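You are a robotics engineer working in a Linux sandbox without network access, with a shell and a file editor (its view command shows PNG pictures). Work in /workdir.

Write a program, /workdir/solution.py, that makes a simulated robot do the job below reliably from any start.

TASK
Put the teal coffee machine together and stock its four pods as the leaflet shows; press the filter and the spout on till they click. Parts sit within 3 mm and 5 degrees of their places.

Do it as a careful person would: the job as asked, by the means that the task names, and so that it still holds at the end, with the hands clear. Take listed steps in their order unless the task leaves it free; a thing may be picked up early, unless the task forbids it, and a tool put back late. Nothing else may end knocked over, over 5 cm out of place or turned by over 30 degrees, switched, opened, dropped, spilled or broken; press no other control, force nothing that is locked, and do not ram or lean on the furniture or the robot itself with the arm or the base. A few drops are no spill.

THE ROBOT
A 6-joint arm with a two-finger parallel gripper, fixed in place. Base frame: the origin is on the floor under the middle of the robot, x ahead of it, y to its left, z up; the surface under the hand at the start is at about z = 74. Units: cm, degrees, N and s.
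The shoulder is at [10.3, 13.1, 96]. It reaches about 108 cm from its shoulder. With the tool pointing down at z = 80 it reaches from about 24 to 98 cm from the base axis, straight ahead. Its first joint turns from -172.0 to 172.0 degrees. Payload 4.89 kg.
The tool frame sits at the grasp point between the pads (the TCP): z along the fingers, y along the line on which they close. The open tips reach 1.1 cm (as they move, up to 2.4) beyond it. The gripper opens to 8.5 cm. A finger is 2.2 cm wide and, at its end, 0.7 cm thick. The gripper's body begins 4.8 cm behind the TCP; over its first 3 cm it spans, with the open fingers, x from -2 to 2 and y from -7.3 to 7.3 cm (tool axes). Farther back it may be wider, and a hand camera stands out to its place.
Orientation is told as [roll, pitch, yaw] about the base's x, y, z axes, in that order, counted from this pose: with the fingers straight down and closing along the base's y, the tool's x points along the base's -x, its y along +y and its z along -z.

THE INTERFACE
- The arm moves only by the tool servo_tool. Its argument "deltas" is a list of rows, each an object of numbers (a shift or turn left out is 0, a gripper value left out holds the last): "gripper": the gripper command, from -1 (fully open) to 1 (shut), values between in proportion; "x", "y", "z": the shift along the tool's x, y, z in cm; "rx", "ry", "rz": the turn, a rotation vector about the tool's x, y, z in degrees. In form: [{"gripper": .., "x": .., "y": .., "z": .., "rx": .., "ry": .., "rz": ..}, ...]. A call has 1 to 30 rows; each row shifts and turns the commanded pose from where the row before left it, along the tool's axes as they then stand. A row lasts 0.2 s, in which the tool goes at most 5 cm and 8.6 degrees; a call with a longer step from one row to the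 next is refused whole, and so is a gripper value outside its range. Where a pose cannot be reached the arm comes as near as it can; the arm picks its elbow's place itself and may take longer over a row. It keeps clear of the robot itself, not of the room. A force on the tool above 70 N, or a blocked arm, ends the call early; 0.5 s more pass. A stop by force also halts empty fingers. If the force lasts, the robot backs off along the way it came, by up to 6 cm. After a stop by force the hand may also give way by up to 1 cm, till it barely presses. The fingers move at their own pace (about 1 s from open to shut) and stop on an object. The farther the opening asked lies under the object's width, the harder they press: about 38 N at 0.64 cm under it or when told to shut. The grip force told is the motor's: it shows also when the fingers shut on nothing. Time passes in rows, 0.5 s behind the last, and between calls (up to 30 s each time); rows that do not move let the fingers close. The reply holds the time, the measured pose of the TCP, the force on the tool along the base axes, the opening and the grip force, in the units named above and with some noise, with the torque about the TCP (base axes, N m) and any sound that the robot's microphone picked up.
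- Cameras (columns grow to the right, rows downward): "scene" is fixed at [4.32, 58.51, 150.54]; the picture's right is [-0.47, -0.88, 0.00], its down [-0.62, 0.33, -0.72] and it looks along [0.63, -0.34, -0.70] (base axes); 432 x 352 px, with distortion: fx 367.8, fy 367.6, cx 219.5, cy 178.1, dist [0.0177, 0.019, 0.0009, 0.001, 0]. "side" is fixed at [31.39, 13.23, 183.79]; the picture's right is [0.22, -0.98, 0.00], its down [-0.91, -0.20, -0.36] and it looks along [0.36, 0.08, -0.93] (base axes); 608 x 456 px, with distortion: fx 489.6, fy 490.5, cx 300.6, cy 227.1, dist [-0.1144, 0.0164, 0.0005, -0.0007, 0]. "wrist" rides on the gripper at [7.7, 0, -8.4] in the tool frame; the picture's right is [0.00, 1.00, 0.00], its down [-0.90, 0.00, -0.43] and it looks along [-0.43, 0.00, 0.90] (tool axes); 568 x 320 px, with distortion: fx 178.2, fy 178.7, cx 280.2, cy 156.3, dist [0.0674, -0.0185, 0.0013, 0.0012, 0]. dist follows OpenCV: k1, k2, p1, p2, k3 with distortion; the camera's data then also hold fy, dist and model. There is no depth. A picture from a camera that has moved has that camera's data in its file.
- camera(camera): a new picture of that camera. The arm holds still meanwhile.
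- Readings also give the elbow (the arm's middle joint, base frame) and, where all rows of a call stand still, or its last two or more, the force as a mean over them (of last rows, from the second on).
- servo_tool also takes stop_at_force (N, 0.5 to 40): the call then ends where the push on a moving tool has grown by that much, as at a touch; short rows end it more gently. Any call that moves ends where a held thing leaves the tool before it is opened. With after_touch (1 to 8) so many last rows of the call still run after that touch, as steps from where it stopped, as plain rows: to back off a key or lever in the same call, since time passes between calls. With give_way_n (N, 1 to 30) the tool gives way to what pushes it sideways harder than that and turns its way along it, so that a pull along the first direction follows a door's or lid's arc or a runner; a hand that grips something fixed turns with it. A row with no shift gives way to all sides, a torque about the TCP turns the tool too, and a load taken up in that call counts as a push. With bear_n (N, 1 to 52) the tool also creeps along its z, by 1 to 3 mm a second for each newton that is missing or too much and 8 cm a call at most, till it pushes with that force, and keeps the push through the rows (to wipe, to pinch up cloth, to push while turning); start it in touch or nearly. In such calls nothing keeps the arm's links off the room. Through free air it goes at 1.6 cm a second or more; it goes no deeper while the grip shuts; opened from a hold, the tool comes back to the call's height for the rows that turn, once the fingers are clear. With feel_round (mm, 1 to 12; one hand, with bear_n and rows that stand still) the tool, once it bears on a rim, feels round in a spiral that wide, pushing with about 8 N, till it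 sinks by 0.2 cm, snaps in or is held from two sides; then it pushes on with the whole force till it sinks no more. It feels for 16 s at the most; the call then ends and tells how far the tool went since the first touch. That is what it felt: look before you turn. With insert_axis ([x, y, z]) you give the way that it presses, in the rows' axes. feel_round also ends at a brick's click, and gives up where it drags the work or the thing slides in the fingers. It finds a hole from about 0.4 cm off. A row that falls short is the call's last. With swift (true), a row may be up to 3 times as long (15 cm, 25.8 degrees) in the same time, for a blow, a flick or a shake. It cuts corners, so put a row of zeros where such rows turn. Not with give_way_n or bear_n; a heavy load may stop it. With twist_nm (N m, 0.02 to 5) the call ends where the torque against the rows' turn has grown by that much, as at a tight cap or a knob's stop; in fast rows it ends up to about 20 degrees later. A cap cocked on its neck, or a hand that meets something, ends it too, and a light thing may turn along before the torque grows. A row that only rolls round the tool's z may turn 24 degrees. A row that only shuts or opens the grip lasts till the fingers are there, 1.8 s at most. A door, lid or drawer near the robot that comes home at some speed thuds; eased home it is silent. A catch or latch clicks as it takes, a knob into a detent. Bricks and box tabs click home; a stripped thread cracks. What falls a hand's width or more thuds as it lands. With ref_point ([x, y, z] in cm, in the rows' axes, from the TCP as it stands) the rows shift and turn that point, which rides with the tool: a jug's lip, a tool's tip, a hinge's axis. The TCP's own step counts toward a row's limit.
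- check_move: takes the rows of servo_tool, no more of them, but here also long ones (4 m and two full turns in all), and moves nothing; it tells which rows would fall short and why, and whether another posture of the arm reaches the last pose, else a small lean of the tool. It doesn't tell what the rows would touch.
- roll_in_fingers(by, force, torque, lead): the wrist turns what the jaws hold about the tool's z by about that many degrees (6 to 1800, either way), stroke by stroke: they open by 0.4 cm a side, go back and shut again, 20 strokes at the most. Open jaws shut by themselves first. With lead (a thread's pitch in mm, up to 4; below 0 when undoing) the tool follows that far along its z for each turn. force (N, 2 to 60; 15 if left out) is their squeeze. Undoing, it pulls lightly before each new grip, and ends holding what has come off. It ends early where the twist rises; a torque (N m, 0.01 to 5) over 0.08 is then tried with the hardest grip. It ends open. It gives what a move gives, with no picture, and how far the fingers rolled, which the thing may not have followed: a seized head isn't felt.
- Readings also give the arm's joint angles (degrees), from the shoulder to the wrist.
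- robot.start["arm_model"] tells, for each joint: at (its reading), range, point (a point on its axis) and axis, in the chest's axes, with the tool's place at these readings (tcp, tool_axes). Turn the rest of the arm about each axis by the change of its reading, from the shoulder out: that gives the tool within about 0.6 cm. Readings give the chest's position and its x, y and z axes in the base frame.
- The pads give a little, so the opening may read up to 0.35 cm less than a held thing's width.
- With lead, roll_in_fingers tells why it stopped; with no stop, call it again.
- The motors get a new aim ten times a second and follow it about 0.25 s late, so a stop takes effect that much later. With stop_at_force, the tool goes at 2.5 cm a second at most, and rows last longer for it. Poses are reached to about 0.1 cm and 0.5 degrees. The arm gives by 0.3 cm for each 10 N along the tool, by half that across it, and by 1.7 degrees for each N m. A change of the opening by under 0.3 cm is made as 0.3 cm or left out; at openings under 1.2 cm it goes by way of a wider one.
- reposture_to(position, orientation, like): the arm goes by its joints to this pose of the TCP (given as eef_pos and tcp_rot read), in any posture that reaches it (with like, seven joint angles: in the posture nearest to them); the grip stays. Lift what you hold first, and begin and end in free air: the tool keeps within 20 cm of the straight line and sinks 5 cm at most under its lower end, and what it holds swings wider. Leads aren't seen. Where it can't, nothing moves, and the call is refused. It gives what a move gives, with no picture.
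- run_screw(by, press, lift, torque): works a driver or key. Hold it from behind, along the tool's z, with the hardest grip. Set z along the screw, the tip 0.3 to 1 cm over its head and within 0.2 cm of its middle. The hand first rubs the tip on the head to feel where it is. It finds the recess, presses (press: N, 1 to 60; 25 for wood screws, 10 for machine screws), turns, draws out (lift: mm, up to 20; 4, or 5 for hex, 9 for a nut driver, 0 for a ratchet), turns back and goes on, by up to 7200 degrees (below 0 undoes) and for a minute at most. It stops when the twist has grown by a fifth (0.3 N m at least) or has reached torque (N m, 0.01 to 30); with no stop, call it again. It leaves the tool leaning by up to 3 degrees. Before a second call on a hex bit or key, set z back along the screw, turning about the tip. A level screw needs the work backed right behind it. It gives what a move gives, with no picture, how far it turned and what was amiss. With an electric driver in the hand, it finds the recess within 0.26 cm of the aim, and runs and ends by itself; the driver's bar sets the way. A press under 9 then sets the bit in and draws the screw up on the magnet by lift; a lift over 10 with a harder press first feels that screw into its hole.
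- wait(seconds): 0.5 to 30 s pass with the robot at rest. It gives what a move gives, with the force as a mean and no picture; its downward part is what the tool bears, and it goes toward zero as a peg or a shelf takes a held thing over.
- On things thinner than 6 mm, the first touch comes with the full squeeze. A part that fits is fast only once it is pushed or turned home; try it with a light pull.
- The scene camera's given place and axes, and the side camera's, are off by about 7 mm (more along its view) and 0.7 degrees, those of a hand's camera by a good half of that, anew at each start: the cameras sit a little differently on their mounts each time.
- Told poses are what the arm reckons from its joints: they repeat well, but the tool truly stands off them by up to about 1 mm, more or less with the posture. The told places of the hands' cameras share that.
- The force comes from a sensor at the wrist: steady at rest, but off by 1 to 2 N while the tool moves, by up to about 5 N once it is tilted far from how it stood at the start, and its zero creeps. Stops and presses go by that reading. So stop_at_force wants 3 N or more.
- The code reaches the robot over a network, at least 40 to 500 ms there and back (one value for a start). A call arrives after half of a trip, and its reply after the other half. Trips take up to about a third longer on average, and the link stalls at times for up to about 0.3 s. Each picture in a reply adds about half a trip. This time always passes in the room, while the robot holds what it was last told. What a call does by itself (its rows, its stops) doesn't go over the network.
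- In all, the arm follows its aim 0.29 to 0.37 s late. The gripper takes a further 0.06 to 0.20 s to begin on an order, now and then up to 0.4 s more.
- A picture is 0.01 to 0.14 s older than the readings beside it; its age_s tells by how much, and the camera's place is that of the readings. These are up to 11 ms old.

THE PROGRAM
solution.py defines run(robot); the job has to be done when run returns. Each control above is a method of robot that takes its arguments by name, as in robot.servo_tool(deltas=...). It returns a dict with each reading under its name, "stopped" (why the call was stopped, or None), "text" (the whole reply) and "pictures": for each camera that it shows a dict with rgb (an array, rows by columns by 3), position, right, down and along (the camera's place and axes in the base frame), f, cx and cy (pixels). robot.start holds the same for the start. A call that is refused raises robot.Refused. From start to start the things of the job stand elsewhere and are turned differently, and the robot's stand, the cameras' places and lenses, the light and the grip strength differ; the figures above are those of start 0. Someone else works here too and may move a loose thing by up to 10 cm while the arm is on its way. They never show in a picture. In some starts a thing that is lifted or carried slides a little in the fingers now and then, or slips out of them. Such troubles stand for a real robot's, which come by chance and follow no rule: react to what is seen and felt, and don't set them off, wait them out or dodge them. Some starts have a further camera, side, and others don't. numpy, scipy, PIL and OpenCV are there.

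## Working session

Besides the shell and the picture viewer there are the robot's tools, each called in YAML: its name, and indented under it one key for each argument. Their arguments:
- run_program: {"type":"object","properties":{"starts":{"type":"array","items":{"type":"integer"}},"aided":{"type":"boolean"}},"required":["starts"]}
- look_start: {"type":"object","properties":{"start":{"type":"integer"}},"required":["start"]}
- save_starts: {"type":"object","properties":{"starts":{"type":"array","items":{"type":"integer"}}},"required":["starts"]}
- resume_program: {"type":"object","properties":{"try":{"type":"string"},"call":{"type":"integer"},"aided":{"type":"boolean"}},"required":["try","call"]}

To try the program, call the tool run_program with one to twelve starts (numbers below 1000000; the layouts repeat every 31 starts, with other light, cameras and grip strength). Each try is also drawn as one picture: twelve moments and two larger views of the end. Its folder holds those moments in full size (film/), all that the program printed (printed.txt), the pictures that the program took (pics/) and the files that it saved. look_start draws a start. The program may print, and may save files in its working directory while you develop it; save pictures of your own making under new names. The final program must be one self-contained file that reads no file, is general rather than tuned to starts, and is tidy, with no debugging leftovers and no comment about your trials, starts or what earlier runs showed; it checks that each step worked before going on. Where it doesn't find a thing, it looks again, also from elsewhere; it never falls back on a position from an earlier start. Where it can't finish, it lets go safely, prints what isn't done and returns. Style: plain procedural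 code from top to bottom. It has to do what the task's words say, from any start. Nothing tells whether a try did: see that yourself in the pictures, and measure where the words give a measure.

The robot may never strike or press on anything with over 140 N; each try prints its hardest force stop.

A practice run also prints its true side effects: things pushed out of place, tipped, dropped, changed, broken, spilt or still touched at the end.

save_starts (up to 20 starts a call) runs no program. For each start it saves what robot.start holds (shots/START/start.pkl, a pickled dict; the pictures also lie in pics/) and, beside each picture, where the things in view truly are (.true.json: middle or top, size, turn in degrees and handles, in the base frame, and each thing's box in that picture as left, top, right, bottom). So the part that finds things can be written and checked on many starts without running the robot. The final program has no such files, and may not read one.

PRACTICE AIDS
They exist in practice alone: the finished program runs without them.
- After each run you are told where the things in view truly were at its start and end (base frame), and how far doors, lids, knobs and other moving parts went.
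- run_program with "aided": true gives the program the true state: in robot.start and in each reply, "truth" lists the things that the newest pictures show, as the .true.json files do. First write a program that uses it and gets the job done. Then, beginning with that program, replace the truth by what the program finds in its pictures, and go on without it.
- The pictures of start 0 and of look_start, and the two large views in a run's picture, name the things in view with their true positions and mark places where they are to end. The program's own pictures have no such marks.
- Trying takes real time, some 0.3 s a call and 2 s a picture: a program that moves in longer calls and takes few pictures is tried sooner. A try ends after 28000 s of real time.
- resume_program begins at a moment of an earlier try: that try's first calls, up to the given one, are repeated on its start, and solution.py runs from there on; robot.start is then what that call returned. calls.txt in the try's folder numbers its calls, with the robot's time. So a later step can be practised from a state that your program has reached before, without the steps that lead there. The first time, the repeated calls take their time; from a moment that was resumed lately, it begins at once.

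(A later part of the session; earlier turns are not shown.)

```bash
cd /workdir && cat src/70_act.py
```

```text
# ---------------------------------------------------------------- handling the parts


def levelled(T):
    """A pose that is nearly upright, made quite upright."""
    return pose(T[:3, 3], swing(T[:3, 2], Z) @ T[:3, :3]) if tilt_of(T) < 3 else T


def confirm(w, name, views):
    """Refit a loose part to the views; False if the newest one doesn't show it there."""
    T = levelled(w.where[name])
    lean = 0.3 if tilt_of(T) < 1 and name != 'spout' else 2.0
    spread = [0.25, 0.25, 0.15, lean, lean, 2.5]
    T = refine(w, views, name, T, spread)
    score, pixels = likeness(w, views[-1:], name, T)
    if score < 0.3 and pixels > 20:
        return False
    if score < 0.6 and pixels > 150:    # had it been pushed lengthwise, its sides would still fit
        for shift in np.kron(np.arange(1.2, 5, 0.8)[:, None], [X, -X, Y, -Y]):
            slid = refine(w, views[-1:], name, T @ pose(shift), spread)
            if (np.array(likeness(w, views[-1:], name, slid)) > [score + 0.25, 0.6 * pixels]).all():
                return False
    w.where[name] = T
    return True


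def study(w, name):
    """Look at a part from its ends and sides, to tell how it leans and which end is which."""
    thing, T = MODELS[name], w.where[name]
    along = unit(T[:3, 1 if name == 'spout' else 2] * [1, 1, 0] + 1e-3)
    views = []
    for bearing in (90, 0, -90, 180):
        side = unit(turn(Z, bearing) @ along + 0.85 * Z)
        with suppress(OutOfReach):
            views.append(look_at(w, apply(T, thing.centre), 13 + thing.radius, 40, side=side, ignore=[name]))
    w.where[name] = best_fit(w, views, name, T)
    return views


def locate(w, name):
    """Look at a part afresh, and for it if it isn't where it was.  Returns views that show it."""
    thing, views = MODELS[name], []
    if name in w.where:
        w.hint[name] = apply(w.where[name], thing.centre)
        for elevation in (72, 55):
            with suppress(OutOfReach):
                views = [look_at(w, w.hint[name], 17 + thing.radius, elevation, views, ignore=[name])]
                review(w, views[0], [name])
                if confirm(w, name, views):
                    break
        else:
            del w.where[name]
    if name not in w.where:
        views = search(w, name, w.hint[name])
        if not views:
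            raise Trouble(f'the {name} was not found')
    w.dropped = 0
    if name == 'spout' or tilt_of(w.where[name]) > 8:
        views = study(w, name) or views
        if likeness(w, views, name, w.where[name])[0] < 0.25:
            w.mistaken[name] = apply(w.where.pop(name), thing.centre)
            raise Trouble(f'something else was taken for the {name}')
    corners = apply(w.where[name], thing.corners)
    w.floor = np.clip(corners[:, 2].min(), TABLE, TABLE + TRAY)
    w.wall = np.clip(apply(inverse(bench(w)), corners)[:, 1].max(), w.wall, WALL_GAP[1])
    return views


def fit_held(w, view, aside, down, swivel):
    """The held part's pose in the hand, fitted to a view within these doubts, and its likeness."""
    name, (_, y, z) = w.held.name, view.tool[:3, :3].T
    downward = unit(0.05 * z - Z + y[2] * y)
    T = refine(w, [view], name, view.tool @ w.held.pose, [aside, 0.03, down, 0.2, swivel, 0.2],
               np.c_[np.cross(y, downward), y, downward], apply(inverse(w.held.pose), Z))
    return inverse(view.tool) @ T, *likeness(w, [view], name, T)


def check_hold(w, view):
    """Follow the held part if it has slid in the fingers, most likely downward and swivelling."""
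    best, score, _ = fit_held(w, view, 0.03, 0.03, 0.2)
    for aside, down, swivel in ((0.04, 0.4, 4), (0.08, 1.0, 12), (0.6, 0.6, 8)):
        slid, better, pixels = fit_held(w, view, aside, down, swivel)
        if better > max(score + 0.045 + 40 * aside / (pixels + 1), 0.35):
            best, score = slid, better
    w.held.slid |= length((best - w.held.pose)[:3, 3]) > 0.15
    w.held.pose = best
    view.load = {w.held.name: view.tool @ best}


def pick_up(w, name, plan, views):
    """Close the fingers on a part, after a last look at it from just short of the grasp."""
    group, relative = plan.group, inverse(w.where[name]) @ plan.pick
    w.balked.append((plan.pick, finger_tips(plan.pick, group)))
    set_opening(w, group.opening)
    if not travel(w, plan.pick @ pose(-4.5 * Z)):
        raise Trouble(f'there is no way to the {name}')
    if not confirm(w, name, views + [look(w)]):
        raise Trouble(f'the {name} is no longer where it was')
    goal = w.where[name] @ relative
    for back, stride in ((3.5, 0.5), (0, 0.4)):
        slide(w, goal @ pose(-back * Z), stride, stop_at_force=7, settle=0 if back else 1)
        if length(w.tool[:3, 3] - apply(goal, -back * Z)) > 0.4:
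            raise Trouble(f'the fingers met something on their way to the {name}')
    set_opening(w, 0)
    view, skew = look(w), abs(group.skew)
    T = refine(w, [view], name, skewed(goal, -group.skew / 2) @ inverse(plan.grasp),
               [0.12 + skew / 100] * 2 + [0.08, 0.4, 0.4, 0.7 + skew / 2], pivot=apply(plan.grasp, Z))
    if not -0.6 < w.width - group.width < 0.45 + skew / 12:
        set_opening(w, group.opening)
        rise(w, 5)
        del w.where[name]
        raise Trouble(f'the fingers did not close on the {name}')
    del w.where[name], w.balked[-1]
    w.held = SimpleNamespace(name=name, width=w.width, pose=inverse(w.tool) @ T, slid=False)
    w.floor = TABLE + TRAY
    rise(w, 3)


def rise(w, height):
    """Lift the hand by about that much, by the way with the most room."""
    ways = [way_up(w.aim, direction)[:int(height / 0.6) + 1] for direction in (Z, -w.aim[:3, 2])]
    tools = max(ways, key=lambda way: len(way) * clearance(w, way, w.width, load_points(w)).clip(-1, 1).mean()
                + len(way) + (way is ways[0]))
    servo(w, tools[1:] if len(tools) > 1 else tools)


def let_go(w):
    """Open the fingers a little and draw them clear."""
    name, width = w.held.name, w.held.width
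    T, w.held = w.tool @ w.held.pose, None
    set_opening(w, width + 1.0)
    w.where[name], w.aim = T, w.tool
    rise(w, 5)


def tool_over(w, target, height):
    """The tool's pose that holds the part so high above a target."""
    return shifted(target @ inverse(w.held.pose), height * Z)


def height_over(w, target):
    """How high the held part is above a target."""
    return (w.tool @ w.held.pose)[2, 3] - target[2, 3]


def down_in_tool(w):
    """The downward direction along the tool's axes."""
    return (-w.tool[2, :3]).tolist()


def set_down(w, spots):
    """Put the held part on one of these spots of the table, as upright as the grasp allows."""
    name, release = w.held.name, min(w.held.width + 1, WIDEST)
    poses, sites = landings(name)[0], (pose(spots + TRAY * Z)[:, None] @ spins(12)).reshape(-1, 4, 4)
    for _ in range(3):
        costs = landing_costs(name, inverse(w.held.pose)[None], release)[0]
        good = np.argsort(costs)[:12]
        targets = sites @ poses[good, None]
        tools = tool_over(w, targets, 0)
        cost = (costs[good, None] + posture_cost(tools) + angle_between(tools, w.tool) / 120
                + np.arange(len(sites)) // 12 * 0.3)
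        cost = crowding(w, name, [tools, shifted(tools, 3 * Z), tools @ pose(-4 * Z)], release, cost)
        target = targets.reshape(-1, 4, 4)[cost.argmin()]
        if np.isinf(cost.min()) or not travel(w, tool_over(w, target, 2)):
            break
        before = w.held.pose
        check_hold(w, look(w))
        if angle_between(before, w.held.pose) < 5:
            slide(w, tool_over(w, target, -0.9), 0.12, stop_at_force=4)
            return let_go(w)
    raise Trouble(f'the {name} could not be set down')


def follow_machine(w, views):
    """Refit the machine to the views; if the newest shows it gone, find it and return False."""
    T = refine(w, views, 'machine', w.where['machine'], [0.15, 0.15, 0.08, 0.1, 0.1, 0.4])
    score, pixels = likeness(w, views[-1:], 'machine', T)
    if score > 0.25 or pixels < 100:
        note_place(w, 'machine', T)
        return True
    if not search(w, 'machine', T[:3, 3]):
        raise Trouble('the machine was not found')
    return False


def carry_over(w, name, place):
    """Carry the held part over its place, or else over one that its symmetry makes alike."""
    for alike in place @ spins(min(MODELS[name].turns, 4)):
        seat = w.where['machine'] @ alike
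        if clearance(w, tool_over(w, seat, 0)[None], w.width)[0] > 0:
            if travel(w, tool_over(w, seat, STEPS[name].depth + 1.5), feeling=10):
                return alike
    raise Trouble(f'there is no way to the place of the {name}')


def hover(w, name, place):
    """Bring the held part just over its place, and check on part and machine there."""
    for _ in range(4):
        try:
            place, arrived = carry_over(w, name, place), True
        except Bumped:      # the part may hang lower than it did
            arrived = False
            rise(w, 2)
        view = look(w)
        check_hold(w, view)
        if follow_machine(w, [view]) and arrived:
            if clearance(w, tool_over(w, w.where['machine'] @ place, 0)[None], w.width)[0] > 0:
                return place
    raise Trouble(f'the {name} could not be brought over its place')


def ease_off(w):
    """Back away from a push until the hand barely presses."""
    if length(np.array(w.reply['force'])) > 6:
        servo(w, [shifted(w.aim, 0.025 * np.array(w.reply['force']))])
        w.aim = w.tool


def lower_in(w, step, seat):
    """Lower the held part till it touches, work it in if need be, and tell whether it is home."""
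    def home(within):
        ease_off(w)
        return w.clicked if step.click else height_over(w, seat) < within

    def press():
        if height_over(w, seat) > step.depth - 4:   # deeper in, the part doesn't show
            check_hold(w, look(w))
        deeper = shifted(w.aim, -np.clip(height_over(w, seat) + 1.0, 0.5, 2.6) * Z)
        slide(w, deeper, 0.1, stop_at_force=28 if step.click else 12, settle=1)

    w.clicked = False
    slide(w, tool_over(w, seat, step.depth + 0.7), 0.3)
    for height, stride in ((step.depth - 0.8, 0.1), (1.5, 0.35), (-0.5, 0.1)):
        if height < height_over(w, seat):
            if not slide(w, tool_over(w, seat, height), stride, stop_at_force=5, settle=0):
                break
    beside_hole = step.click and height_over(w, seat) > 0.7
    if not home(0.1) and not beside_hole:
        press()
    if not home(0.12) or w.held.slid and step.depth < 1:   # a low rim is hard to tell by height
        servo(w, [w.aim] * 3, bear_n=10, feel_round=4, insert_axis=down_in_tool(w))
        if step.click and not home(0):
            press()
    return home(0.25)


def put_in(w, name, place):
    """Seat the held part on the machine.  Returns the place that it took."""
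    try:
        for _ in range(3):
            place = hover(w, name, place)
            if lower_in(w, STEPS[name], w.where['machine'] @ place):
                let_go(w)
                return place
            height = height_over(w, w.where['machine'] @ place)
            rise(w, STEPS[name].depth + 2 - height)
            if height < -1:     # it has given way in the fingers
                break
        raise Trouble(f'the {name} does not go in')
    except Trouble:
        seat = w.where['machine'] @ place
        if not w.held and length((w.hint[name] - seat[:3, 3])[:2]) < 3:
            w.where[name] = seat    # it slipped right over its place, so look there first
        raise


def sits_right(w, name, place):
    """Whether pictures from two sides show the part in its place; if not, note where it is."""
    thing, step, views = MODELS[name], STEPS[name], [look(w)]
    top = apply(w.where['machine'] @ place, thing.corners[:, 2].max() * Z)
    with suppress(OutOfReach):
        views.append(look_at(w, top, 20, 75 if step.depth > 3 else 50, views, ignore=[name]))
    follow_machine(w, views)
    seat = w.where['machine'] @ place
    flipped = nudged(seat, np.r_[0, 0, 0, 180 * seat[:3, 0]], thing.centre)
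    if markings(w, views, name, flipped) > markings(w, views, name, seat) + 0.1 and not step.click:
        w.where[name] = flipped
        return False
    lean = np.clip(14 / thing.radius, 2, 6)
    T = refine(w, views, name, seat, [0.25, 0.25, 0.25, lean, lean, 3])
    if name.endswith('pod'):    # its ring can pass for its flange, were it sunk in the plate
        T = shifted(T, max(seat[2, 3] - 0.05 - apply(T, thing.corners)[:, 2].min(), 0) * Z)
    w.where[name] = T
    score, pixels = likeness(w, views, name, refine(w, views, name, seat, [0.04, 0.04, 0.06, 0.3, 0.3, 0.5]))
    if pixels < 60:
        return True
    points = outline_in(w, views, name, seat, 1).points
    off = np.percentile(length(points - apply(T @ inverse(seat), points)), 75)
    allowed = 1.0 if step.click else 0.5 if step.depth > 1 else 0.3
    return score > 0.15 and (off < allowed or likeness(w, views, name, T)[0] < score + 0.04)


def drag_out(w, name):
    """Bear on a part with the shut fingers and draw it to where it has more room."""
    thing, T = MODELS[name], w.where[name]
    points, middle = apply(T, thing.skin.at), apply(T, thing.balance)
    shifts = 8 * turn(Z, np.arange(0, 360, 30)) @ X
    now, *later = [room_for(w, points + k * shifts[:, None], 0.0, [name]) for k in (0, 0.2, 0.5, 1)]
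    merit = (later[-1] - 10 * (now.clip(0, 0.5) - np.min(later, 0)).clip(0)
             - np.abs(length((middle + shifts - SHOULDER)[:, :2]) - 60) / 4
             + np.random.random(len(shifts)))       # so that a blocked way isn't tried for ever
    top = points[(thing.skin.normal @ T[2, :3] > 0.8) & ~hidden(middle + 99 * Z, points, w.where)]
    top = top[np.argsort(length((top - middle)[:, :2]))[:15:3]]
    bearing, lean, roll = np.mgrid[0:360:45, 0:41:20, 0:360:45].reshape(3, -1)
    hands = pose(rotation=turn(Z, bearing) @ turn(Y, 180 - lean) @ turn(Z, roll)) @ pose(-tip_depth(0) * Z)
    tools = (pose(top)[:, None] @ hands).reshape(-1, 4, 4)
    cost = posture_cost(tools) + np.repeat(length((top - middle)[:, :2]), len(hands))
    cost = crowding(w, None, [shifted(tools, k * Z) for k in (1.2, 4)], 0, cost)
    set_opening(w, 0)
    for shift in shifts[np.argsort(-merit)[:4]]:
        total = crowding(w, name, [shifted(tools, k * shift) for k in (0, 0.5, 1)], 0, cost)
        if np.isfinite(total).any() and travel(w, shifted(tools[total.argmin()], 2 * Z)):
            slide(w, shifted(w.aim, -2.8 * Z), 0.15, stop_at_force=4)
            start = w.tool
            slide(w, shifted(w.aim, shift), 0.4, bear_n=7, give_way_n=12, insert_axis=down_in_tool(w))
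            w.where[name] = shifted(T, (w.tool - start)[:3, 3] * [1, 1, 0])
            return rise(w, 4)


def make_room(w, name):
    """Free a part for a grasp: set its nearest neighbour aside if that can help, else drag it out."""
    def gap(other):
        return length(apply(w.where[other], MODELS[other].centre) - middle) - MODELS[other].radius

    middle = apply(w.where[name], MODELS[name].centre)
    loose = [part for part in STEPS if part in w.where and part not in [name, *w.seated]]
    cleared = SimpleNamespace(**{**vars(w), 'where': {k: T for k, T in w.where.items() if k not in loose}})
    if loose and plan_move(cleared, name, direct=False):
        other = min(loose, key=gap)
        views = locate(w, other)
        plan = plan_move(w, other, direct=False)
        if plan:
            spots = bare_spots(w, other, shun=middle)
            pick_up(w, other, plan, views)
            return set_down(w, spots)
    drag_out(w, name)


def install(w, name):
    """One go at a part: to its place if a single grasp allows it, else to a stopover."""
    views = locate(w, name)
    plan = plan_move(w, name, direct=True)
    if plan is None or plan.cost > 9 and tilt_of(w.where[name]) > 15:
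        plan = plan_move(w, name, direct=False) or plan
    if plan is None:
        make_room(w, name)
        raise Trouble(f'no grasp on the {name} can be reached')
    spots = bare_spots(w, name) if plan.place is None else None
    pick_up(w, name, plan, views)
    if plan.place is None:
        return set_down(w, spots)
    place = put_in(w, name, plan.place)
    if not sits_right(w, name, place):
        raise Trouble(f'the {name} does not sit right')
    w.seated[name] = place
    note_place(w, 'machine', w.where['machine'])


def look_over(w):
    """Check that the uncovered parts still sit in their places; those that don't are loose again."""
    views = look_round(w, apply(w.where['machine'], 8 * Z), 28, [85, 65, 65])
    follow_machine(w, views)
    covered = ['brew unit', 'whisk', 'float', 'filter'] + [step.on for step in STEPS.values()]
    for name, place in list(w.seated.items()):
        if name not in covered and not STEPS[name].click:
            T = refine(w, views, name, w.where[name], [0.08, 0.08, 0.08, 0.5, 0.5, 0.5])
            if likeness(w, views, name, T)[0] < 0.4 and not sits_right(w, name, place):
                print(f'{name}: it has left its place')
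                del w.seated[name]


def assemble(w):
    """Install the parts in the leaflet's order, starting a part afresh after any trouble."""
    for name in [name for name in STEPS if name not in w.seated]:
        troubled, w.balked = False, []
        for _ in range(16):
            try:
                if troubled:
                    rise(w, 5)
                    follow_machine(w, look_round(w, apply(w.where['machine'], 4 * Z), 34, [80]))
                if w.held:
                    set_down(w, bare_spots(w, w.held.name))
                troubled = False
                install(w, name)
            except (Trouble, w.robot.Refused) as trouble:
                print(f'{name}: {trouble}; trying again')
                troubled = True
            if name in w.seated:
                break
        else:
            raise Trouble(f'the {name} could not be put in')


def first_knowledge(robot):
    """All that is known of robot and room; the steps pass it round as w and keep it up to date."""
    w = SimpleNamespace(
        robot=robot,
        where={},           # the pose of each thing that is not in the hand
        held=None,          # the part in the hand, with its pose there
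        seated={},          # the finished parts, with their places on the machine
        hint={},            # where each part was last seen or felt
        mistaken={},        # where something else was taken for a part
        balked=[],          # grasps that failed on the present part
        clicked=False,      # whether a click was heard
        dropped=0,          # head room to keep over the things while a dropped part is missing
        floor=TABLE + 27,   # the height that the hand stays above
        wall=WALL_GAP[0],   # how far behind the leaflet the room is known to be free
        mount_doubt=0.5)    # how far the camera may sit from where it is thought to
    note_reply(w, robot.start)
    w.aim = w.tool
    picture = robot.start['pictures']['wrist']
    axes = Rotation.from_matrix(np.transpose([picture[key] for key in ('right', 'down', 'along')]))
    w.mount = inverse(w.tool) @ pose(picture['position'], axes.as_matrix())
    return w


def run(robot):
    """Find everything, put it together, look it over, and draw the hand clear."""
    w = first_knowledge(robot)
    try:
        survey(w)
        for _ in range(3):
            assemble(w)
            look_over(w)
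            if len(w.seated) == len(STEPS):
                break
    except (Trouble, robot.Refused) as trouble:
        print(f'Giving up: {trouble}')
    with suppress(Trouble, robot.Refused):
        if w.held:
            slide(w, shifted(w.aim, (TABLE - w.aim[2, 3]) * Z), 0.3, stop_at_force=4)
            let_go(w)
        rise(w, 12)
    missing = [name for name in STEPS if name not in w.seated]
    print('Not done: ' + ', '.join(missing) if missing else 'The machine is put together and stocked.')
```

run_program:
  starts: [438,439,440,441,442,443,444,445,446,447,448,449]
  aided: false

```text
start 438: the program ran to its end; ended at 1247 s after 487 calls; force stops 0; side effects: none; picture: runs/026_start438/film.png
truly, at the start (base frame, cm): teal coffee machine middle [70.7, 21.1, 82.5], turned -42.0 degrees; drip tray middle [44.5, 35.1, 75.5], turned -49.0 degrees; red float middle [51.9, 46.8, 75.8], turned -143.0 degrees; cup grid middle [33.7, 47.3, 75.2], turned -49.0 degrees; grey pod box middle [48.4, 60.9, 78.4], turned -49.0 degrees; grey box lid middle [54.0, 54.6, 75.5], turned -49.0 degrees; frother jug middle [40.9, 54.3, 78.1], turned -49.0 degrees; frother whisk middle [37.8, 40.2, 77.5], turned -29.0 degrees; round frother lid middle [59.9, 48.7, 75.6], turned -49.0 degrees; clear water tank middle [112.1, 6.8, 81.4], turned -36.0 degrees; black tank lid middle [104.4, 0.3, 75.5], turned -135.0 degrees; brew unit middle [98.7, 17.2, 77.7], turned -36.0 degrees; teal machine hood middle [93.5, 5.9, 76.9], turned -36.0 degrees; gold coffee pod middle [95.2, -7.2, 75.8], turned -36.0 degrees; purple coffee pod middle [85.4, -0.1, 75.8], turned -36.0 degrees; green coffee pod middle [100.1, -10.8, 75.8], turned -36.0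 degrees
truly, at the end (base frame, cm): teal coffee machine middle [70.7, 21.1, 82.5], turned -42.0 degrees; drip tray middle [73.4, 9.3, 77.3], turned -42.0 degrees; red float middle [73.4, 9.3, 78.0], turned -20.0 degrees; cup grid middle [73.5, 9.3, 78.6], turned -42.0 degrees; grey pod box middle [67.3, 32.5, 80.2], turned -42.0 degrees; grey box lid middle [67.2, 32.4, 84.7], turned -42.0 degrees; frother jug middle [66.8, 16.1, 79.9], turned -88.0 degrees; frother whisk middle [66.8, 16.1, 79.7], turned -55.0 degrees; round frother lid middle [66.9, 16.1, 84.3], turned -75.0 degrees; clear water tank middle [74.3, 25.8, 83.2], turned -42.0 degrees; black tank lid middle [74.3, 25.7, 90.7], turned -42.0 degrees; brew unit middle [82.0, 18.7, 89.8], turned -42.0 degrees; teal machine hood middle [82.1, 18.7, 92.7], turned -42.0 degrees; gold coffee pod middle [59.5, 26.4, 77.6], turned -4.0 degrees; purple coffee pod middle [63.1, 23.1, 77.6], turned -77.0 degrees; green coffee pod middle [56.2, 22.9, 77.6], turned -18.0 degrees
jug: the jug is no longer where it was; trying again
The machine is put together and stocked.

start 439: the program ran to its end; ended at 2079 s after 676 calls; force stops 0; side effects: none; picture: runs/026_start439/film.png
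truly, at the start (base frame, cm): teal coffee machine middle [78.2, 31.3, 82.5], turned -41.0 degrees; drip tray middle [51.2, 36.5, 75.5], turned -39.0 degrees; red float middle [53.4, 45.9, 75.8], turned -129.0 degrees; cup grid middle [44.4, 43.7, 75.2], turned 127.0 degrees; grey pod box middle [50.7, 62.7, 78.4], turned -39.0 degrees; grey box lid middle [57.3, 57.3, 75.5], turned -39.0 degrees; frother jug middle [46.3, 54.4, 78.1], turned -23.0 degrees; frother whisk middle [37.2, 48.2, 77.5], turned -56.0 degrees; round frother lid middle [64.0, 52.5, 75.6], turned -39.0 degrees; clear water tank middle [111.4, 5.1, 81.4], turned -43.0 degrees; black tank lid middle [102.9, -4.1, 75.5], turned -43.0 degrees; brew unit middle [99.3, 17.0, 77.7], turned -43.0 degrees; teal machine hood middle [95.5, 3.8, 76.9], turned -42.0 degrees; gold coffee pod middle [93.0, -6.8, 75.8], turned -43.0 degrees; purple coffee pod middle [92.8, 13.3, 75.8], turned 46.0 degrees; green coffee pod middle [86.9, 6.6, 75.8], turned 172.0 degrees
truly, at the end (base frame, cm): teal coffee machine middle [78.2, 31.3, 82.5], turned -41.0 degrees; drip tray middle [81.1, 19.6, 77.3], turned -41.0 degrees; red float middle [81.1, 19.6, 78.0], turned -53.0 degrees; cup grid middle [81.0, 19.6, 78.6], turned 139.0 degrees; grey pod box middle [74.6, 42.6, 80.2], turned -41.0 degrees; grey box lid middle [74.6, 42.6, 84.7], turned 139.0 degrees; frother jug middle [74.5, 26.2, 79.9], turned -47.0 degrees; round frother lid middle [74.4, 26.2, 84.3], turned -65.0 degrees; clear water tank middle [81.7, 36.1, 83.2], turned -41.0 degrees; black tank lid middle [81.7, 36.0, 90.7], turned -41.0 degrees; brew unit middle [89.6, 29.3, 89.8], turned -41.0 degrees; teal machine hood middle [89.6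, 29.3, 92.7], turned -41.0 degrees; gold coffee pod middle [66.9, 36.4, 77.6], turned 6.0 degrees; purple coffee pod middle [70.6, 33.1, 77.6], turned -12.0 degrees; green coffee pod middle [63.6, 32.9, 77.6], turned -169.0 degrees; red coffee pod middle [67.3, 29.4, 77.6], turned 166.0 degrees
box lid: the box lid slipped out of the fingers; trying again
box lid: the box lid could not be set down; trying again
box lid: something else was taken for the box lid; trying again
hood: the hood slipped out of the fingers; trying again
purple pod: the purple pod slipped out of the fingers; trying again
purple pod: the purple pod does not go in; trying again
The machine is put together and stocked.

start 440: the program ran to its end; ended at 1298 s after 497 calls; force stops 0; side effects: none; picture: runs/026_start440/film.png
truly, at the start (base frame, cm): teal coffee machine middle [58.8, -34.9, 82.5], turned -10.0 degrees; drip tray middle [47.8, -11.0, 75.5], turned -86.0 degrees; red float middle [43.0, -2.6, 75.8], turned -140.0 degrees; cup grid middle [46.8, 5.2, 75.2], turned -86.0 degrees; grey pod box middle [66.7, 7.0, 78.4], turned -86.0 degrees; grey box lid middle [67.2, -1.5, 75.5], turned -86.0 degrees; frother jug middle [56.7, 6.4, 78.1], turned -86.0 degrees; frother whisk middle [55.2, -3.2, 77.5], turned 86.0 degrees; round frother lid middle [67.2, -9.9, 75.6], turned 13.0 degrees; clear water tank middle [70.8, -75.0, 81.4], turned -80.0 degrees; black tank lid middle [58.5, -77.2, 75.5], turned -80.0 degrees; brew unit middle [69.3, -62.4, 77.7], turned -7.0 degrees; teal machine hood middle [56.8, -62.8, 76.9], turned -80.0 degrees; gold coffee pod middle [48.9, -73.3, 75.8], turned -80.0 degrees; purple coffee pod middle [46.8, -61.4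, 75.8], turned -80.0 degrees; green coffee pod middle [50.0, -79.3, 75.8], turned -80.0 degrees
truly, at the end (base frame, cm): teal coffee machine middle [58.8, -34.9, 82.5], turned -10.0 degrees; drip tray middle [67.5, -43.2, 77.3], turned -9.0 degrees; red float middle [67.5, -43.3, 78.0], turned -129.0 degrees; cup grid middle [67.6, -43.3, 78.6], turned -10.0 degrees; grey pod box middle [49.7, -27.1, 80.2], turned 170.0 degrees; grey box lid middle [49.7, -27.2, 84.7], turned 171.0 degrees; frother jug middle [58.3, -41.1, 79.9], turned -127.0 degrees; frother whisk middle [58.3, -41.0, 79.7], turned 62.0 degrees; round frother lid middle [58.3, -41.0, 84.3], turned -12.0 degrees; clear water tank middle [59.3, -28.9, 83.2], turned -9.0 degrees; black tank lid middle [59.2, -28.9, 90.7], turned -9.0 degrees; brew unit middle [69.7, -30.6, 89.8], turned -10.0 degrees; teal machine hood middle [69.6, -30.6, 92.7], turned -9.0 degrees; gold coffee pod middle [46.5, -36.3, 77.6], turned -59.0 degrees; purple coffee pod middle [51.4, -37.2, 77.6], turned -75.0 degrees; green coffee pod middle [45.7, -41.3, 77.6], turned -74.0 degrees
float: the float is no longer where it was; trying again
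The machine is put together and stocked.

start 441: the program ran to its end; ended at 1398 s after 516 calls; force stops 0; side effects: none; picture: runs/026_start441/film.png
truly, at the start (base frame, cm): teal coffee machine middle [58.6, -37.6, 82.5], turned -89.0 degrees; drip tray middle [49.2, -16.2, 75.5], turned -88.0 degrees; red float middle [43.8, 7.4, 74.8], turned 20.0 degrees; cup grid middle [48.7, 0.1, 75.2], turned -88.0 degrees; grey pod box middle [68.7, 1.2, 78.4], turned -88.0 degrees; grey box lid middle [68.9, -7.3, 75.5], turned -88.0 degrees; frother jug middle [58.7, 0.9, 78.1], turned -88.0 degrees; frother whisk middle [55.0, -8.2, 77.5], turned 145.0 degrees; round frother lid middle [69.7, -15.6, 75.6], turned -88.0 degrees; clear water tank middle [74.0, -81.0, 81.4], turned -88.0 degrees; black tank lid middle [61.5, -81.4, 75.5], turned -88.0 degrees; brew unit middle [73.9, -64.0, 77.7], turned -88.0 degrees; teal machine hood middle [61.8, -66.9, 76.9], turned -88.0 degrees; gold coffee pod middle [52.5, -76.3, 75.8], turned -88.0 degrees; purple coffee pod middle [52.1, -64.1, 75.8], turned -88.0 degrees; green coffee pod middle [52.8, -82.4, 75.8], turned -88.0 degrees
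truly, at the end (base frame, cm): teal coffee machine middle [58.6, -37.6, 82.5], turned -89.0 degrees; drip tray middle [52.0, -47.8, 77.3], turned -89.0 degrees; red float middle [52.1, -47.8, 78.0], turned -112.0 degrees; cup grid middle [52.1, -47.8, 78.6], turned -89.0 degrees; grey pod box middle [64.6, -27.3, 80.2], turned -89.0 degrees; grey box lid middle [64.5, -27.2, 84.7], turned -89.0 degrees; frother jug middle [52.4, -38.2, 79.9], turned -128.0 degrees; frother whisk middle [52.4, -38.3, 79.7], turned 117.0 degrees; round frother lid middle [52.3, -38.2, 84.3], turned -117.0 degrees; clear water tank middle [64.5, -37.0, 83.2], turned -89.0 degrees; black tank lid middle [64.5, -37.1, 90.7], turned -89.0 degrees; brew unit middle [64.9, -47.4, 89.8], turned -89.0 degrees; teal machine hood middle [64.8, -47.5, 92.7], turned -89.0 degrees; gold coffee pod middle [54.8, -25.9, 77.6], turned -55.0 degrees; purple coffee pod middle [54.9, -30.8, 77.6], turned -102.0 degrees; green coffee pod middle [49.8, -26.0, 77.6], turned -72.0 degrees
drip tray: the drip tray is no longer where it was; trying again
The machine is put together and stocked.

start 442: the program ran to its end; ended at 1369 s after 503 calls; force stops 0; side effects: none; picture: runs/026_start442/film.png
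truly, at the start (base frame, cm): teal coffee machine middle [68.5, 20.5, 82.5], turned 49.0 degrees; drip tray middle [53.6, 37.6, 75.5], turned -45.0 degrees; red float middle [32.5, 49.5, 75.4], turned 97.0 degrees; cup grid middle [42.1, 49.1, 75.2], turned -45.0 degrees; grey pod box middle [55.9, 63.6, 78.4], turned -45.0 degrees; grey box lid middle [61.9, 57.6, 75.5], turned -45.0 degrees; frother jug middle [48.8, 56.6, 78.1], turned -45.0 degrees; frother whisk middle [50.2, 47.4, 77.5], turned 112.0 degrees; round frother lid middle [68.1, 52.1, 75.6], turned -45.0 degrees; clear water tank middle [113.2, 4.7, 81.4], turned -43.0 degrees; black tank lid middle [104.7, -4.5, 75.5], turned -43.0 degrees; brew unit middle [101.1, 16.7, 77.7], turned -43.0 degrees; teal machine hood middle [94.6, 6.0, 76.9], turned -43.0 degrees; gold coffee pod middle [97.7, -2.4, 75.8], turned -124.0 degrees; purple coffee pod middle [85.8, 1.2, 75.8], turned -43.0 degrees; green coffee pod middle [99.1, -11.3, 75.8], turned -43.0 degrees
truly, at the end (base frame, cm): teal coffee machine middle [68.5, 20.5, 82.5], turned 49.0 degrees; drip tray middle [80.2, 23.5, 77.3], turned 48.0 degrees; red float middle [80.1, 23.4, 78.0], turned 25.0 degrees; cup grid middle [80.2, 23.5, 78.6], turned -132.0 degrees; grey pod box middle [57.1, 16.9, 80.2], turned -131.0 degrees; grey box lid middle [57.1, 16.9, 84.7], turned -131.0 degrees; frother jug middle [73.5, 16.7, 79.9], turned -85.0 degrees; frother whisk middle [73.5, 16.6, 79.7], turned 86.0 degrees; round frother lid middle [73.5, 16.8, 84.3], turned -73.0 degrees; clear water tank middle [63.6, 24.1, 83.2], turned 49.0 degrees; black tank lid middle [63.6, 24.0, 90.7], turned 49.0 degrees; brew unit middle [70.5, 32.0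, 89.8], turned 48.0 degrees; teal machine hood middle [70.6, 31.9, 92.7], turned 49.0 degrees; gold coffee pod middle [63.2, 9.1, 77.6], turned -134.0 degrees; purple coffee pod middle [66.6, 13.0, 77.6], turned 21.0 degrees; green coffee pod middle [67.1, 6.0, 77.6], turned -39.0 degrees
cup grid: the cup grid slipped out of the fingers; trying again
hood: the hood slipped out of the fingers; trying again
The machine is put together and stocked.

start 443: the program ran to its end; ended at 2617 s after 837 calls; force stops 0; side effects: none; picture: runs/026_start443/film.png
truly, at the start (base frame, cm): teal coffee machine middle [76.3, 14.1, 82.5], turned -38.0 degrees; drip tray middle [51.6, 23.9, 75.5], turned -44.0 degrees; red float middle [43.8, 31.6, 75.8], turned 150.0 degrees; cup grid middle [39.9, 35.1, 75.2], turned -44.0 degrees; grey pod box middle [53.3, 49.9, 78.4], turned -44.0 degrees; grey box lid middle [59.5, 44.1, 75.5], turned -44.0 degrees; frother jug middle [46.4, 42.7, 78.1], turned -44.0 degrees; frother whisk middle [49.8, 35.7, 77.5], turned -66.0 degrees; round frother lid middle [65.8, 38.7, 75.6], turned -44.0 degrees; clear water tank middle [109.0, -4.7, 81.4], turned 126.0 degrees; black tank lid middle [102.5, -15.6, 75.5], turned -45.0 degrees; brew unit middle [102.0, 2.4, 77.7], turned -86.0 degrees; teal machine hood middle [92.8, -4.7, 76.9], turned -45.0 degrees; gold coffee pod middle [92.4, -17.9, 75.8], turned -45.0 degrees; purple coffee pod middle [83.8, -9.3, 75.8], turned -45.0 degrees; green coffee pod middle [100.9, -26.1, 75.4], turned 101.0 degrees
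truly, at the end (base frame, cm): teal coffee machine middle [76.2, 14.0, 82.5], turned -39.0 degrees; drip tray middle [80.1, 2.7, 77.8], turned -42.0 degrees; red float middle [77.4, 1.5, 77.5], turned -134.0 degrees; cup grid middle [39.9, 35.1, 75.2], turned -44.0 degrees; grey pod box middle [72.1, 25.3, 80.2], turned -39.0 degrees; grey box lid middle [59.5, 44.1, 75.5], turned -44.0 degrees; frother jug middle [72.6, 8.9, 79.9], turned -82.0 degrees; frother whisk middle [49.8, 35.7, 77.5], turned -66.0 degrees; round frother lid middle [65.8, 38.7, 75.6], turned -44.0 degrees; clear water tank middle [109.0, -4.7, 81.4], turned 126.0 degrees; black tank lid middle [102.5, -15.6, 75.5], turned -45.0 degrees; brew unit middle [102.0, 2.4, 77.7], turned -86.0 degrees; teal machine hood middle [92.8, -4.7, 76.9], turned -45.0 degrees; gold coffee pod middle [92.4, -17.9, 75.8], turned -45.0 degrees; purple coffee pod middle [83.8, -9.3, 75.8], turned -45.0 degrees; green coffee pod middle [100.9, -26.1, 75.4], turned 101.0 degrees
float: the float does not sit right; trying again
float: no grasp on the float can be reached; trying again
float: no grasp on the float can be reached; trying again
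float: no grasp on the float can be reached; trying again
float: no grasp on the float can be reached; trying again
float: no grasp on the float can be reached; trying again
float: no grasp on the float can be reached; trying again
float: no grasp on the float can be reached; trying again
float: no grasp on the float can be reached; trying again
float: no grasp on the float can be reached; trying again
float: no grasp on the float can be reached; trying again
float: no grasp on the float can be reached; trying again
float: the fingers met something on their way to the float; trying again
float: the fingers met something on their way to the float; trying again
float: the fingers met something on their way to the float; trying again
float: no grasp on the float can be reached; trying again
Giving up: the float could not be put in
Not done: float, whisk, cup grid, round lid, box lid, tank, filter, tank lid, brew unit, hood, spout, red pod, green pod, purple pod, gold pod

start 444: the program ran to its end; ended at 1355 s after 527 calls; force stops 0; side effects: none; picture: runs/026_start444/film.png
truly, at the start (base frame, cm): teal coffee machine middle [66.2, 26.7, 82.5], turned -44.0 degrees; drip tray middle [44.8, 36.9, 75.5], turned -45.0 degrees; red float middle [37.7, 39.4, 75.8], turned -148.0 degrees; cup grid middle [33.2, 48.3, 75.2], turned -45.0 degrees; grey pod box middle [46.8, 62.9, 78.4], turned -45.0 degrees; grey box lid middle [52.9, 57.0, 75.5], turned -45.0 degrees; frother jug middle [39.8, 55.8, 78.1], turned -45.0 degrees; frother whisk middle [41.2, 47.1, 77.5], turned 119.0 degrees; round frother lid middle [59.2, 51.5, 75.6], turned -45.0 degrees; clear water tank middle [104.3, 7.4, 81.4], turned -45.0 degrees; black tank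 lid middle [95.5, -1.4, 75.5], turned -45.0 degrees; brew unit middle [92.6, 19.8, 77.7], turned -45.0 degrees; teal machine hood middle [85.8, 9.4, 76.9], turned -45.0 degrees; gold coffee pod middle [85.4, -5.2, 75.8], turned -98.0 degrees; purple coffee pod middle [76.8, 4.8, 75.8], turned -45.0 degrees; green coffee pod middle [95.4, 12.7, 75.8], turned 107.0 degrees
truly, at the end (base frame, cm): teal coffee machine middle [66.2, 26.7, 82.5], turned -44.0 degrees; drip tray middle [68.6, 14.9, 77.3], turned -44.0 degrees; red float middle [68.7, 14.8, 78.0], turned 153.0 degrees; cup grid middle [68.6, 14.8, 78.6], turned -44.0 degrees; grey pod box middle [63.3, 38.2, 80.2], turned -45.0 degrees; grey box lid middle [63.2, 38.2, 84.7], turned -44.0 degrees; frother jug middle [62.3, 22.0, 79.9], turned -89.0 degrees; frother whisk middle [62.3, 22.0, 79.7], turned 90.0 degrees; round frother lid middle [62.3, 21.9, 84.3], turned -77.0 degrees; clear water tank middle [70.1, 31.2, 83.2], turned -44.0 degrees; black tank lid middle [70.2, 31.2, 90.7], turned -45.0 degrees; brew unit middle [77.6, 24.0, 89.8], turned -45.0 degrees; teal machine hood middle [77.5, 23.9, 92.7], turned -44.0 degrees; gold coffee pod middle [55.3, 32.5, 77.6], turned -66.0 degrees; purple coffee pod middle [58.8, 29.0, 77.6], turned -89.0 degrees; green coffee pod middle [51.8, 29.0, 77.6], turned 123.0 degrees
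The machine is put together and stocked.

start 445: the program ran to its end; ended at 1585 s after 538 calls; force stops 0; side effects: none; picture: runs/026_start445/film.png
truly, at the start (base frame, cm): teal coffee machine middle [58.7, -30.2, 82.5], turned -90.0 degrees; drip tray middle [49.5, -6.3, 75.5], turned -90.0 degrees; red float middle [72.9, 16.3, 75.4], turned -32.0 degrees; cup grid middle [47.9, 2.7, 75.3], turned -15.0 degrees; grey pod box middle [69.5, 10.5, 78.4], turned -90.0 degrees; grey box lid middle [69.5, 2.0, 75.5], turned -90.0 degrees; frother jug middle [59.5, 10.5, 78.1], turned -90.0 degrees; frother whisk middle [59.2, 1.0, 77.5], turned -32.0 degrees; round frother lid middle [70.0, -6.3, 75.6], turned -90.0 degrees; clear water tank middle [69.4, -69.8, 81.4], turned -84.0 degrees; black tank lid middle [56.9, -71.1, 75.5], turned -84.0 degrees; brew unit middle [68.3, -55.0, 77.7], turned 113.0 degrees; teal machine hood middle [56.2, -56.6, 76.9], turned -84.0 degrees; gold coffee pod middle [47.6, -66.6, 75.8], turned -84.0 degrees; purple coffee pod middle [46.3, -54.5, 75.8], turned -84.0 degrees; green coffee pod middle [54.3, -64.3, 75.8], turned -73.0 degrees
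truly, at the end (base frame, cm): teal coffee machine middle [58.7, -30.1, 82.5], turned -90.0 degrees; drip tray middle [51.7, -40.0, 77.3], turned -90.0 degrees; red float middle [51.7, -40.1, 78.0], turned -154.0 degrees; cup grid middle [51.6, -40.0, 78.6], turned 89.0 degrees; grey pod box middle [64.9, -19.9, 80.2], turned -90.0 degrees; grey box lid middle [64.9, -19.9, 84.7], turned -90.0 degrees; frother jug middle [52.5, -30.5, 79.9], turned -124.0 degrees; frother whisk middle [52.5, -30.5, 79.7], turned -61.0 degrees; round frother lid middle [52.5, -30.5, 84.3], turned -120.0 degrees; clear water tank middle [64.7, -29.7, 83.2], turned -90.0 degrees; black tank lid middle [64.8, -29.6, 90.7], turned -90.0 degrees; brew unit middle [64.6, -40.2, 89.8], turned 89.0 degrees; teal machine hood middle [64.6, -40.1, 92.7], turned -90.0 degrees; gold coffee pod middle [55.2, -18.1, 77.6], turned -33.0 degrees; purple coffee pod middle [55.2, -23.2, 77.6], turned -85.0 degrees; green coffee pod middle [50.3, -18.1, 77.6], turned -44.0 degrees
jug: the jug slipped out of the fingers; trying again
hood: the fingers did not close on the hood; trying again
The machine is put together and stocked.

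start 446: the program ran to its end; ended at 1232 s after 446 calls; force stops 0; side effects: none; picture: runs/026_start446/film.png
truly, at the start (base frame, cm): teal coffee machine middle [68.5, 18.8, 82.5], turned -45.0 degrees; drip tray middle [43.9, 32.7, 75.5], turned 15.0 degrees; red float middle [31.4, 36.4, 75.4], turned 65.0 degrees; cup grid middle [37.1, 42.6, 75.2], turned -87.0 degrees; grey pod box middle [48.8, 56.6, 78.4], turned -45.0 degrees; grey box lid middle [54.8, 50.6, 75.5], turned -45.0 degrees; frother jug middle [42.4, 51.1, 78.1], turned -138.0 degrees; frother whisk middle [47.0, 45.0, 77.5], turned -15.0 degrees; round frother lid middle [59.9, 45.2, 75.6], turned 133.0 degrees; clear water tank middle [107.3, -1.2, 81.4], turned -48.0 degrees; black tank lid middle [98.0, -9.5, 75.5], turned -48.0 degrees; brew unit middle [94.6, 9.5, 77.7], turned -144.0 degrees; teal machine hood middle [88.9, 1.9, 76.9], turned -48.0 degrees; gold coffee pod middle [87.8, -11.3, 75.8], turned -48.0 degrees; purple coffee pod middle [79.7, -2.2, 75.8], turned -48.0 degrees; green coffee pod middle [101.5, 3.4, 75.8], turned -127.0 degrees
truly, at the end (base frame, cm): teal coffee machine middle [68.5, 18.8, 82.5], turned -45.0 degrees; drip tray middle [70.9, 6.9, 77.3], turned -45.0 degrees; red float middle [70.9, 6.9, 78.0], turned 4.0 degrees; cup grid middle [70.9, 6.9, 78.6], turned -45.0 degrees; grey pod box middle [65.6, 30.4, 80.2], turned -45.0 degrees; grey box lid middle [65.6, 30.4, 84.7], turned -45.0 degrees; frother jug middle [64.5, 14.0, 79.9], turned 178.0 degrees; frother whisk middle [64.5, 14.1, 79.7], turned -45.0 degrees; round frother lid middle [64.5, 14.0, 84.3], turned 105.0 degrees; clear water tank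 middle [72.4, 23.4, 83.2], turned -44.0 degrees; black tank lid middle [72.4, 23.3, 90.7], turned -44.0 degrees; brew unit middle [79.9, 16.0, 89.8], turned 135.0 degrees; teal machine hood middle [79.9, 16.0, 92.7], turned -44.0 degrees; gold coffee pod middle [57.7, 24.7, 77.6], turned -17.0 degrees; purple coffee pod middle [61.1, 21.1, 77.6], turned -18.0 degrees; green coffee pod middle [54.1, 21.1, 77.6], turned -112.0 degrees
The machine is put together and stocked.

start 447: the program ran to its end; ended at 1213 s after 460 calls; force stops 0; side effects: none; picture: runs/026_start447/film.png
truly, at the start (base frame, cm): teal coffee machine middle [55.8, -38.7, 82.5], turned -95.0 degrees; drip tray middle [49.0, -15.6, 75.5], turned -85.0 degrees; red float middle [49.8, -5.0, 75.8], turned -85.0 degrees; cup grid middle [47.5, 0.6, 75.2], turned -85.0 degrees; grey pod box middle [67.4, 2.9, 78.4], turned -85.0 degrees; grey box lid middle [69.3, -5.6, 75.6], turned -90.0 degrees; frother jug middle [56.4, 0.8, 78.1], turned 81.0 degrees; frother whisk middle [55.7, -9.8, 77.5], turned -85.0 degrees; round frother lid middle [69.4, -13.7, 75.6], turned -85.0 degrees; clear water tank middle [69.0, -78.5, 81.4], turned -90.0 degrees; black tank lid middle [55.8, -73.0, 75.5], turned -83.0 degrees; brew unit middle [69.5, -61.5, 77.7], turned -90.0 degrees; teal machine hood middle [57.3, -64.0, 76.9], turned -90.0 degrees; gold coffee pod middle [54.5, -85.1, 75.4], turned -21.0 degrees; purple coffee pod middle [47.7, -60.9, 75.8], turned -90.0 degrees; green coffee pod middle [47.7, -79.1, 75.8], turned -90.0 degrees
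truly, at the end (base frame, cm): teal coffee machine middle [55.8, -38.7, 82.5], turned -95.0 degrees; drip tray middle [48.3, -48.2, 77.3], turned -94.0 degrees; red float middle [48.3, -48.2, 78.0], turned -149.0 degrees; cup grid middle [48.4, -48.2, 78.6], turned -94.0 degrees; grey pod box middle [62.8, -29.1, 80.2], turned -94.0 degrees; grey box lid middle [62.7, -29.0, 84.7], turned -94.0 degrees; frother jug middle [49.6, -38.7, 79.9], turned 51.0 degrees; frother whisk middle [49.6, -38.8, 79.7], turned -120.0 degrees; round frother lid middle [49.6, -38.6, 84.3], turned -119.0 degrees; clear water tank middle [61.9, -38.8, 83.2], turned -95.0 degrees; black tank lid middle [61.9, -38.8, 90.7], turned -95.0 degrees; brew unit middle [61.1, -49.1, 89.8], turned -94.0 degrees; teal machine hood middle [61.1, -49.2, 92.7], turned -94.0 degrees; gold coffee pod middle [53.3, -26.7, 77.6], turned 4.0 degrees; purple coffee pod middle [52.8, -31.5, 77.6], turned -79.0 degrees; green coffee pod middle [48.3, -26.1, 77.6], turned -65.0 degrees
The machine is put together and stocked.

start 448: the program ran to its end; ended at 1369 s after 520 calls; force stops 0; side effects: none; picture: runs/026_start448/film.png
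truly, at the start (base frame, cm): teal coffee machine middle [73.5, 31.1, 82.5], turned -45.0 degrees; drip tray middle [41.7, 43.2, 75.5], turned 147.0 degrees; red float middle [40.0, 34.6, 75.4], turned 167.0 degrees; cup grid middle [35.0, 49.1, 75.2], turned -45.0 degrees; grey pod box middle [48.8, 63.6, 78.4], turned -45.0 degrees; grey box lid middle [54.8, 57.6, 75.5], turned -45.0 degrees; frother jug middle [41.7, 56.6, 78.1], turned -45.0 degrees; frother whisk middle [40.0, 64.0, 77.1], turned 56.0 degrees; round frother lid middle [63.4, 52.3, 75.6], turned -180.0 degrees; clear water tank middle [104.7, 6.4, 81.4], turned -42.0 degrees; black tank lid middle [96.4, -2.9, 75.5], turned -42.0 degrees; brew unit middle [92.3, 18.1, 77.7], turned -42.0 degrees; teal machine hood middle [86.1, 7.3, 76.9], turned -42.0 degrees; gold coffee pod middle [86.4, -5.8, 75.8], turned -42.0 degrees; purple coffee pod middle [89.1, -0.5, 75.8], turned -36.0 degrees; green coffee pod middle [91.0, -9.9, 75.8], turned -42.0 degrees
truly, at the end (base frame, cm): teal coffee machine middle [73.5, 31.1, 82.5], turned -45.0 degrees; drip tray middle [75.7, 19.2, 77.3], turned 135.0 degrees; red float middle [75.7, 19.3, 78.0], turned 122.0 degrees; cup grid middle [75.7, 19.1, 78.6], turned -45.0 degrees; grey pod box middle [70.7, 42.7, 80.2], turned -45.0 degrees; grey box lid middle [70.6, 42.7, 84.7], turned -46.0 degrees; frother jug middle [69.4, 26.4, 79.9], turned -75.0 degrees; frother whisk middle [69.5, 26.4, 79.7], turned 11.0 degrees; round frother lid middle [69.3, 26.4, 84.3], turned 166.0 degrees; clear water tank middle [77.4, 35.7, 83.2], turned -45.0 degrees; black tank lid middle [77.3, 35.7, 90.7], turned -45.0 degrees; brew unit middle [84.8, 28.4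, 89.8], turned -45.0 degrees; teal machine hood middle [84.7, 28.3, 92.7], turned -45.0 degrees; gold coffee pod middle [62.7, 37.2, 77.6], turned -12.0 degrees; purple coffee pod middle [66.0, 33.5, 77.6], turned -50.0 degrees; green coffee pod middle [59.0, 33.5, 77.6], turned -12.0 degrees
The machine is put together and stocked.

start 449: the program ran to its end; ended at 1403 s after 557 calls; force stops 0; side effects: none; picture: runs/026_start449/film.png
truly, at the start (base frame, cm): teal coffee machine middle [73.6, 17.5, 82.5], turned -49.0 degrees; drip tray middle [50.1, 27.0, 75.5], turned -45.0 degrees; red float middle [37.5, 47.3, 75.4], turned 45.0 degrees; cup grid middle [38.5, 38.5, 75.2], turned -45.0 degrees; grey pod box middle [52.3, 53.0, 78.4], turned -45.0 degrees; grey box lid middle [58.3, 47.0, 75.5], turned -45.0 degrees; frother jug middle [45.3, 46.0, 78.1], turned -45.0 degrees; frother whisk middle [48.0, 34.4, 77.5], turned -58.0 degrees; round frother lid middle [64.6, 41.5, 75.6], turned -45.0 degrees; clear water tank middle [106.6, -0.8, 81.4], turned 71.0 degrees; black tank lid middle [99.0, -12.0, 75.5], turned -45.0 degrees; brew unit middle [96.2, 9.2, 77.7], turned -45.0 degrees; teal machine hood middle [89.3, -1.2, 76.9], turned -45.0 degrees; gold coffee pod middle [88.9, -14.4, 75.8], turned -45.0 degrees; purple coffee pod middle [80.3, -5.8, 75.8], turned -45.0 degrees; green coffee pod middle [97.6, -22.4, 75.4], turned -113.0 degrees
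truly, at the end (base frame, cm): teal coffee machine middle [73.6, 17.5, 82.5], turned -49.0 degrees; drip tray middle [75.0, 5.5, 77.3], turned -49.0 degrees; red float middle [75.0, 5.5, 78.0], turned 41.0 degrees; cup grid middle [75.0, 5.5, 78.6], turned -49.0 degrees; grey pod box middle [71.6, 29.2, 80.2], turned -49.0 degrees; grey box lid middle [71.6, 29.2, 84.7], turned -49.0 degrees; frother jug middle [69.2, 13.0, 79.9], turned -67.0 degrees; frother whisk middle [69.2, 13.0, 79.7], turned -66.0 degrees; round frother lid middle [69.2, 12.9, 84.3], turned -65.0 degrees; clear water tank middle [77.8, 21.8, 83.2], turned 131.0 degrees; black tank lid middle [77.7, 21.7, 90.7], turned -49.0 degrees; brew unit middle [84.7, 13.9, 89.8], turned -49.0 degrees; teal machine hood middle [84.6, 13.8, 92.7], turned -49.0 degrees; gold coffee pod middle [63.2, 24.3, 77.6], turned -17.0 degrees; purple coffee pod middle [66.5, 20.4, 77.6], turned -4.0 degrees; green coffee pod middle [59.4, 20.9, 77.6], turned -86.0 degrees
pod box: the pod box is no longer where it was; trying again
spout: the spout slipped out of the fingers; trying again
The machine is put together and stocked.
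```

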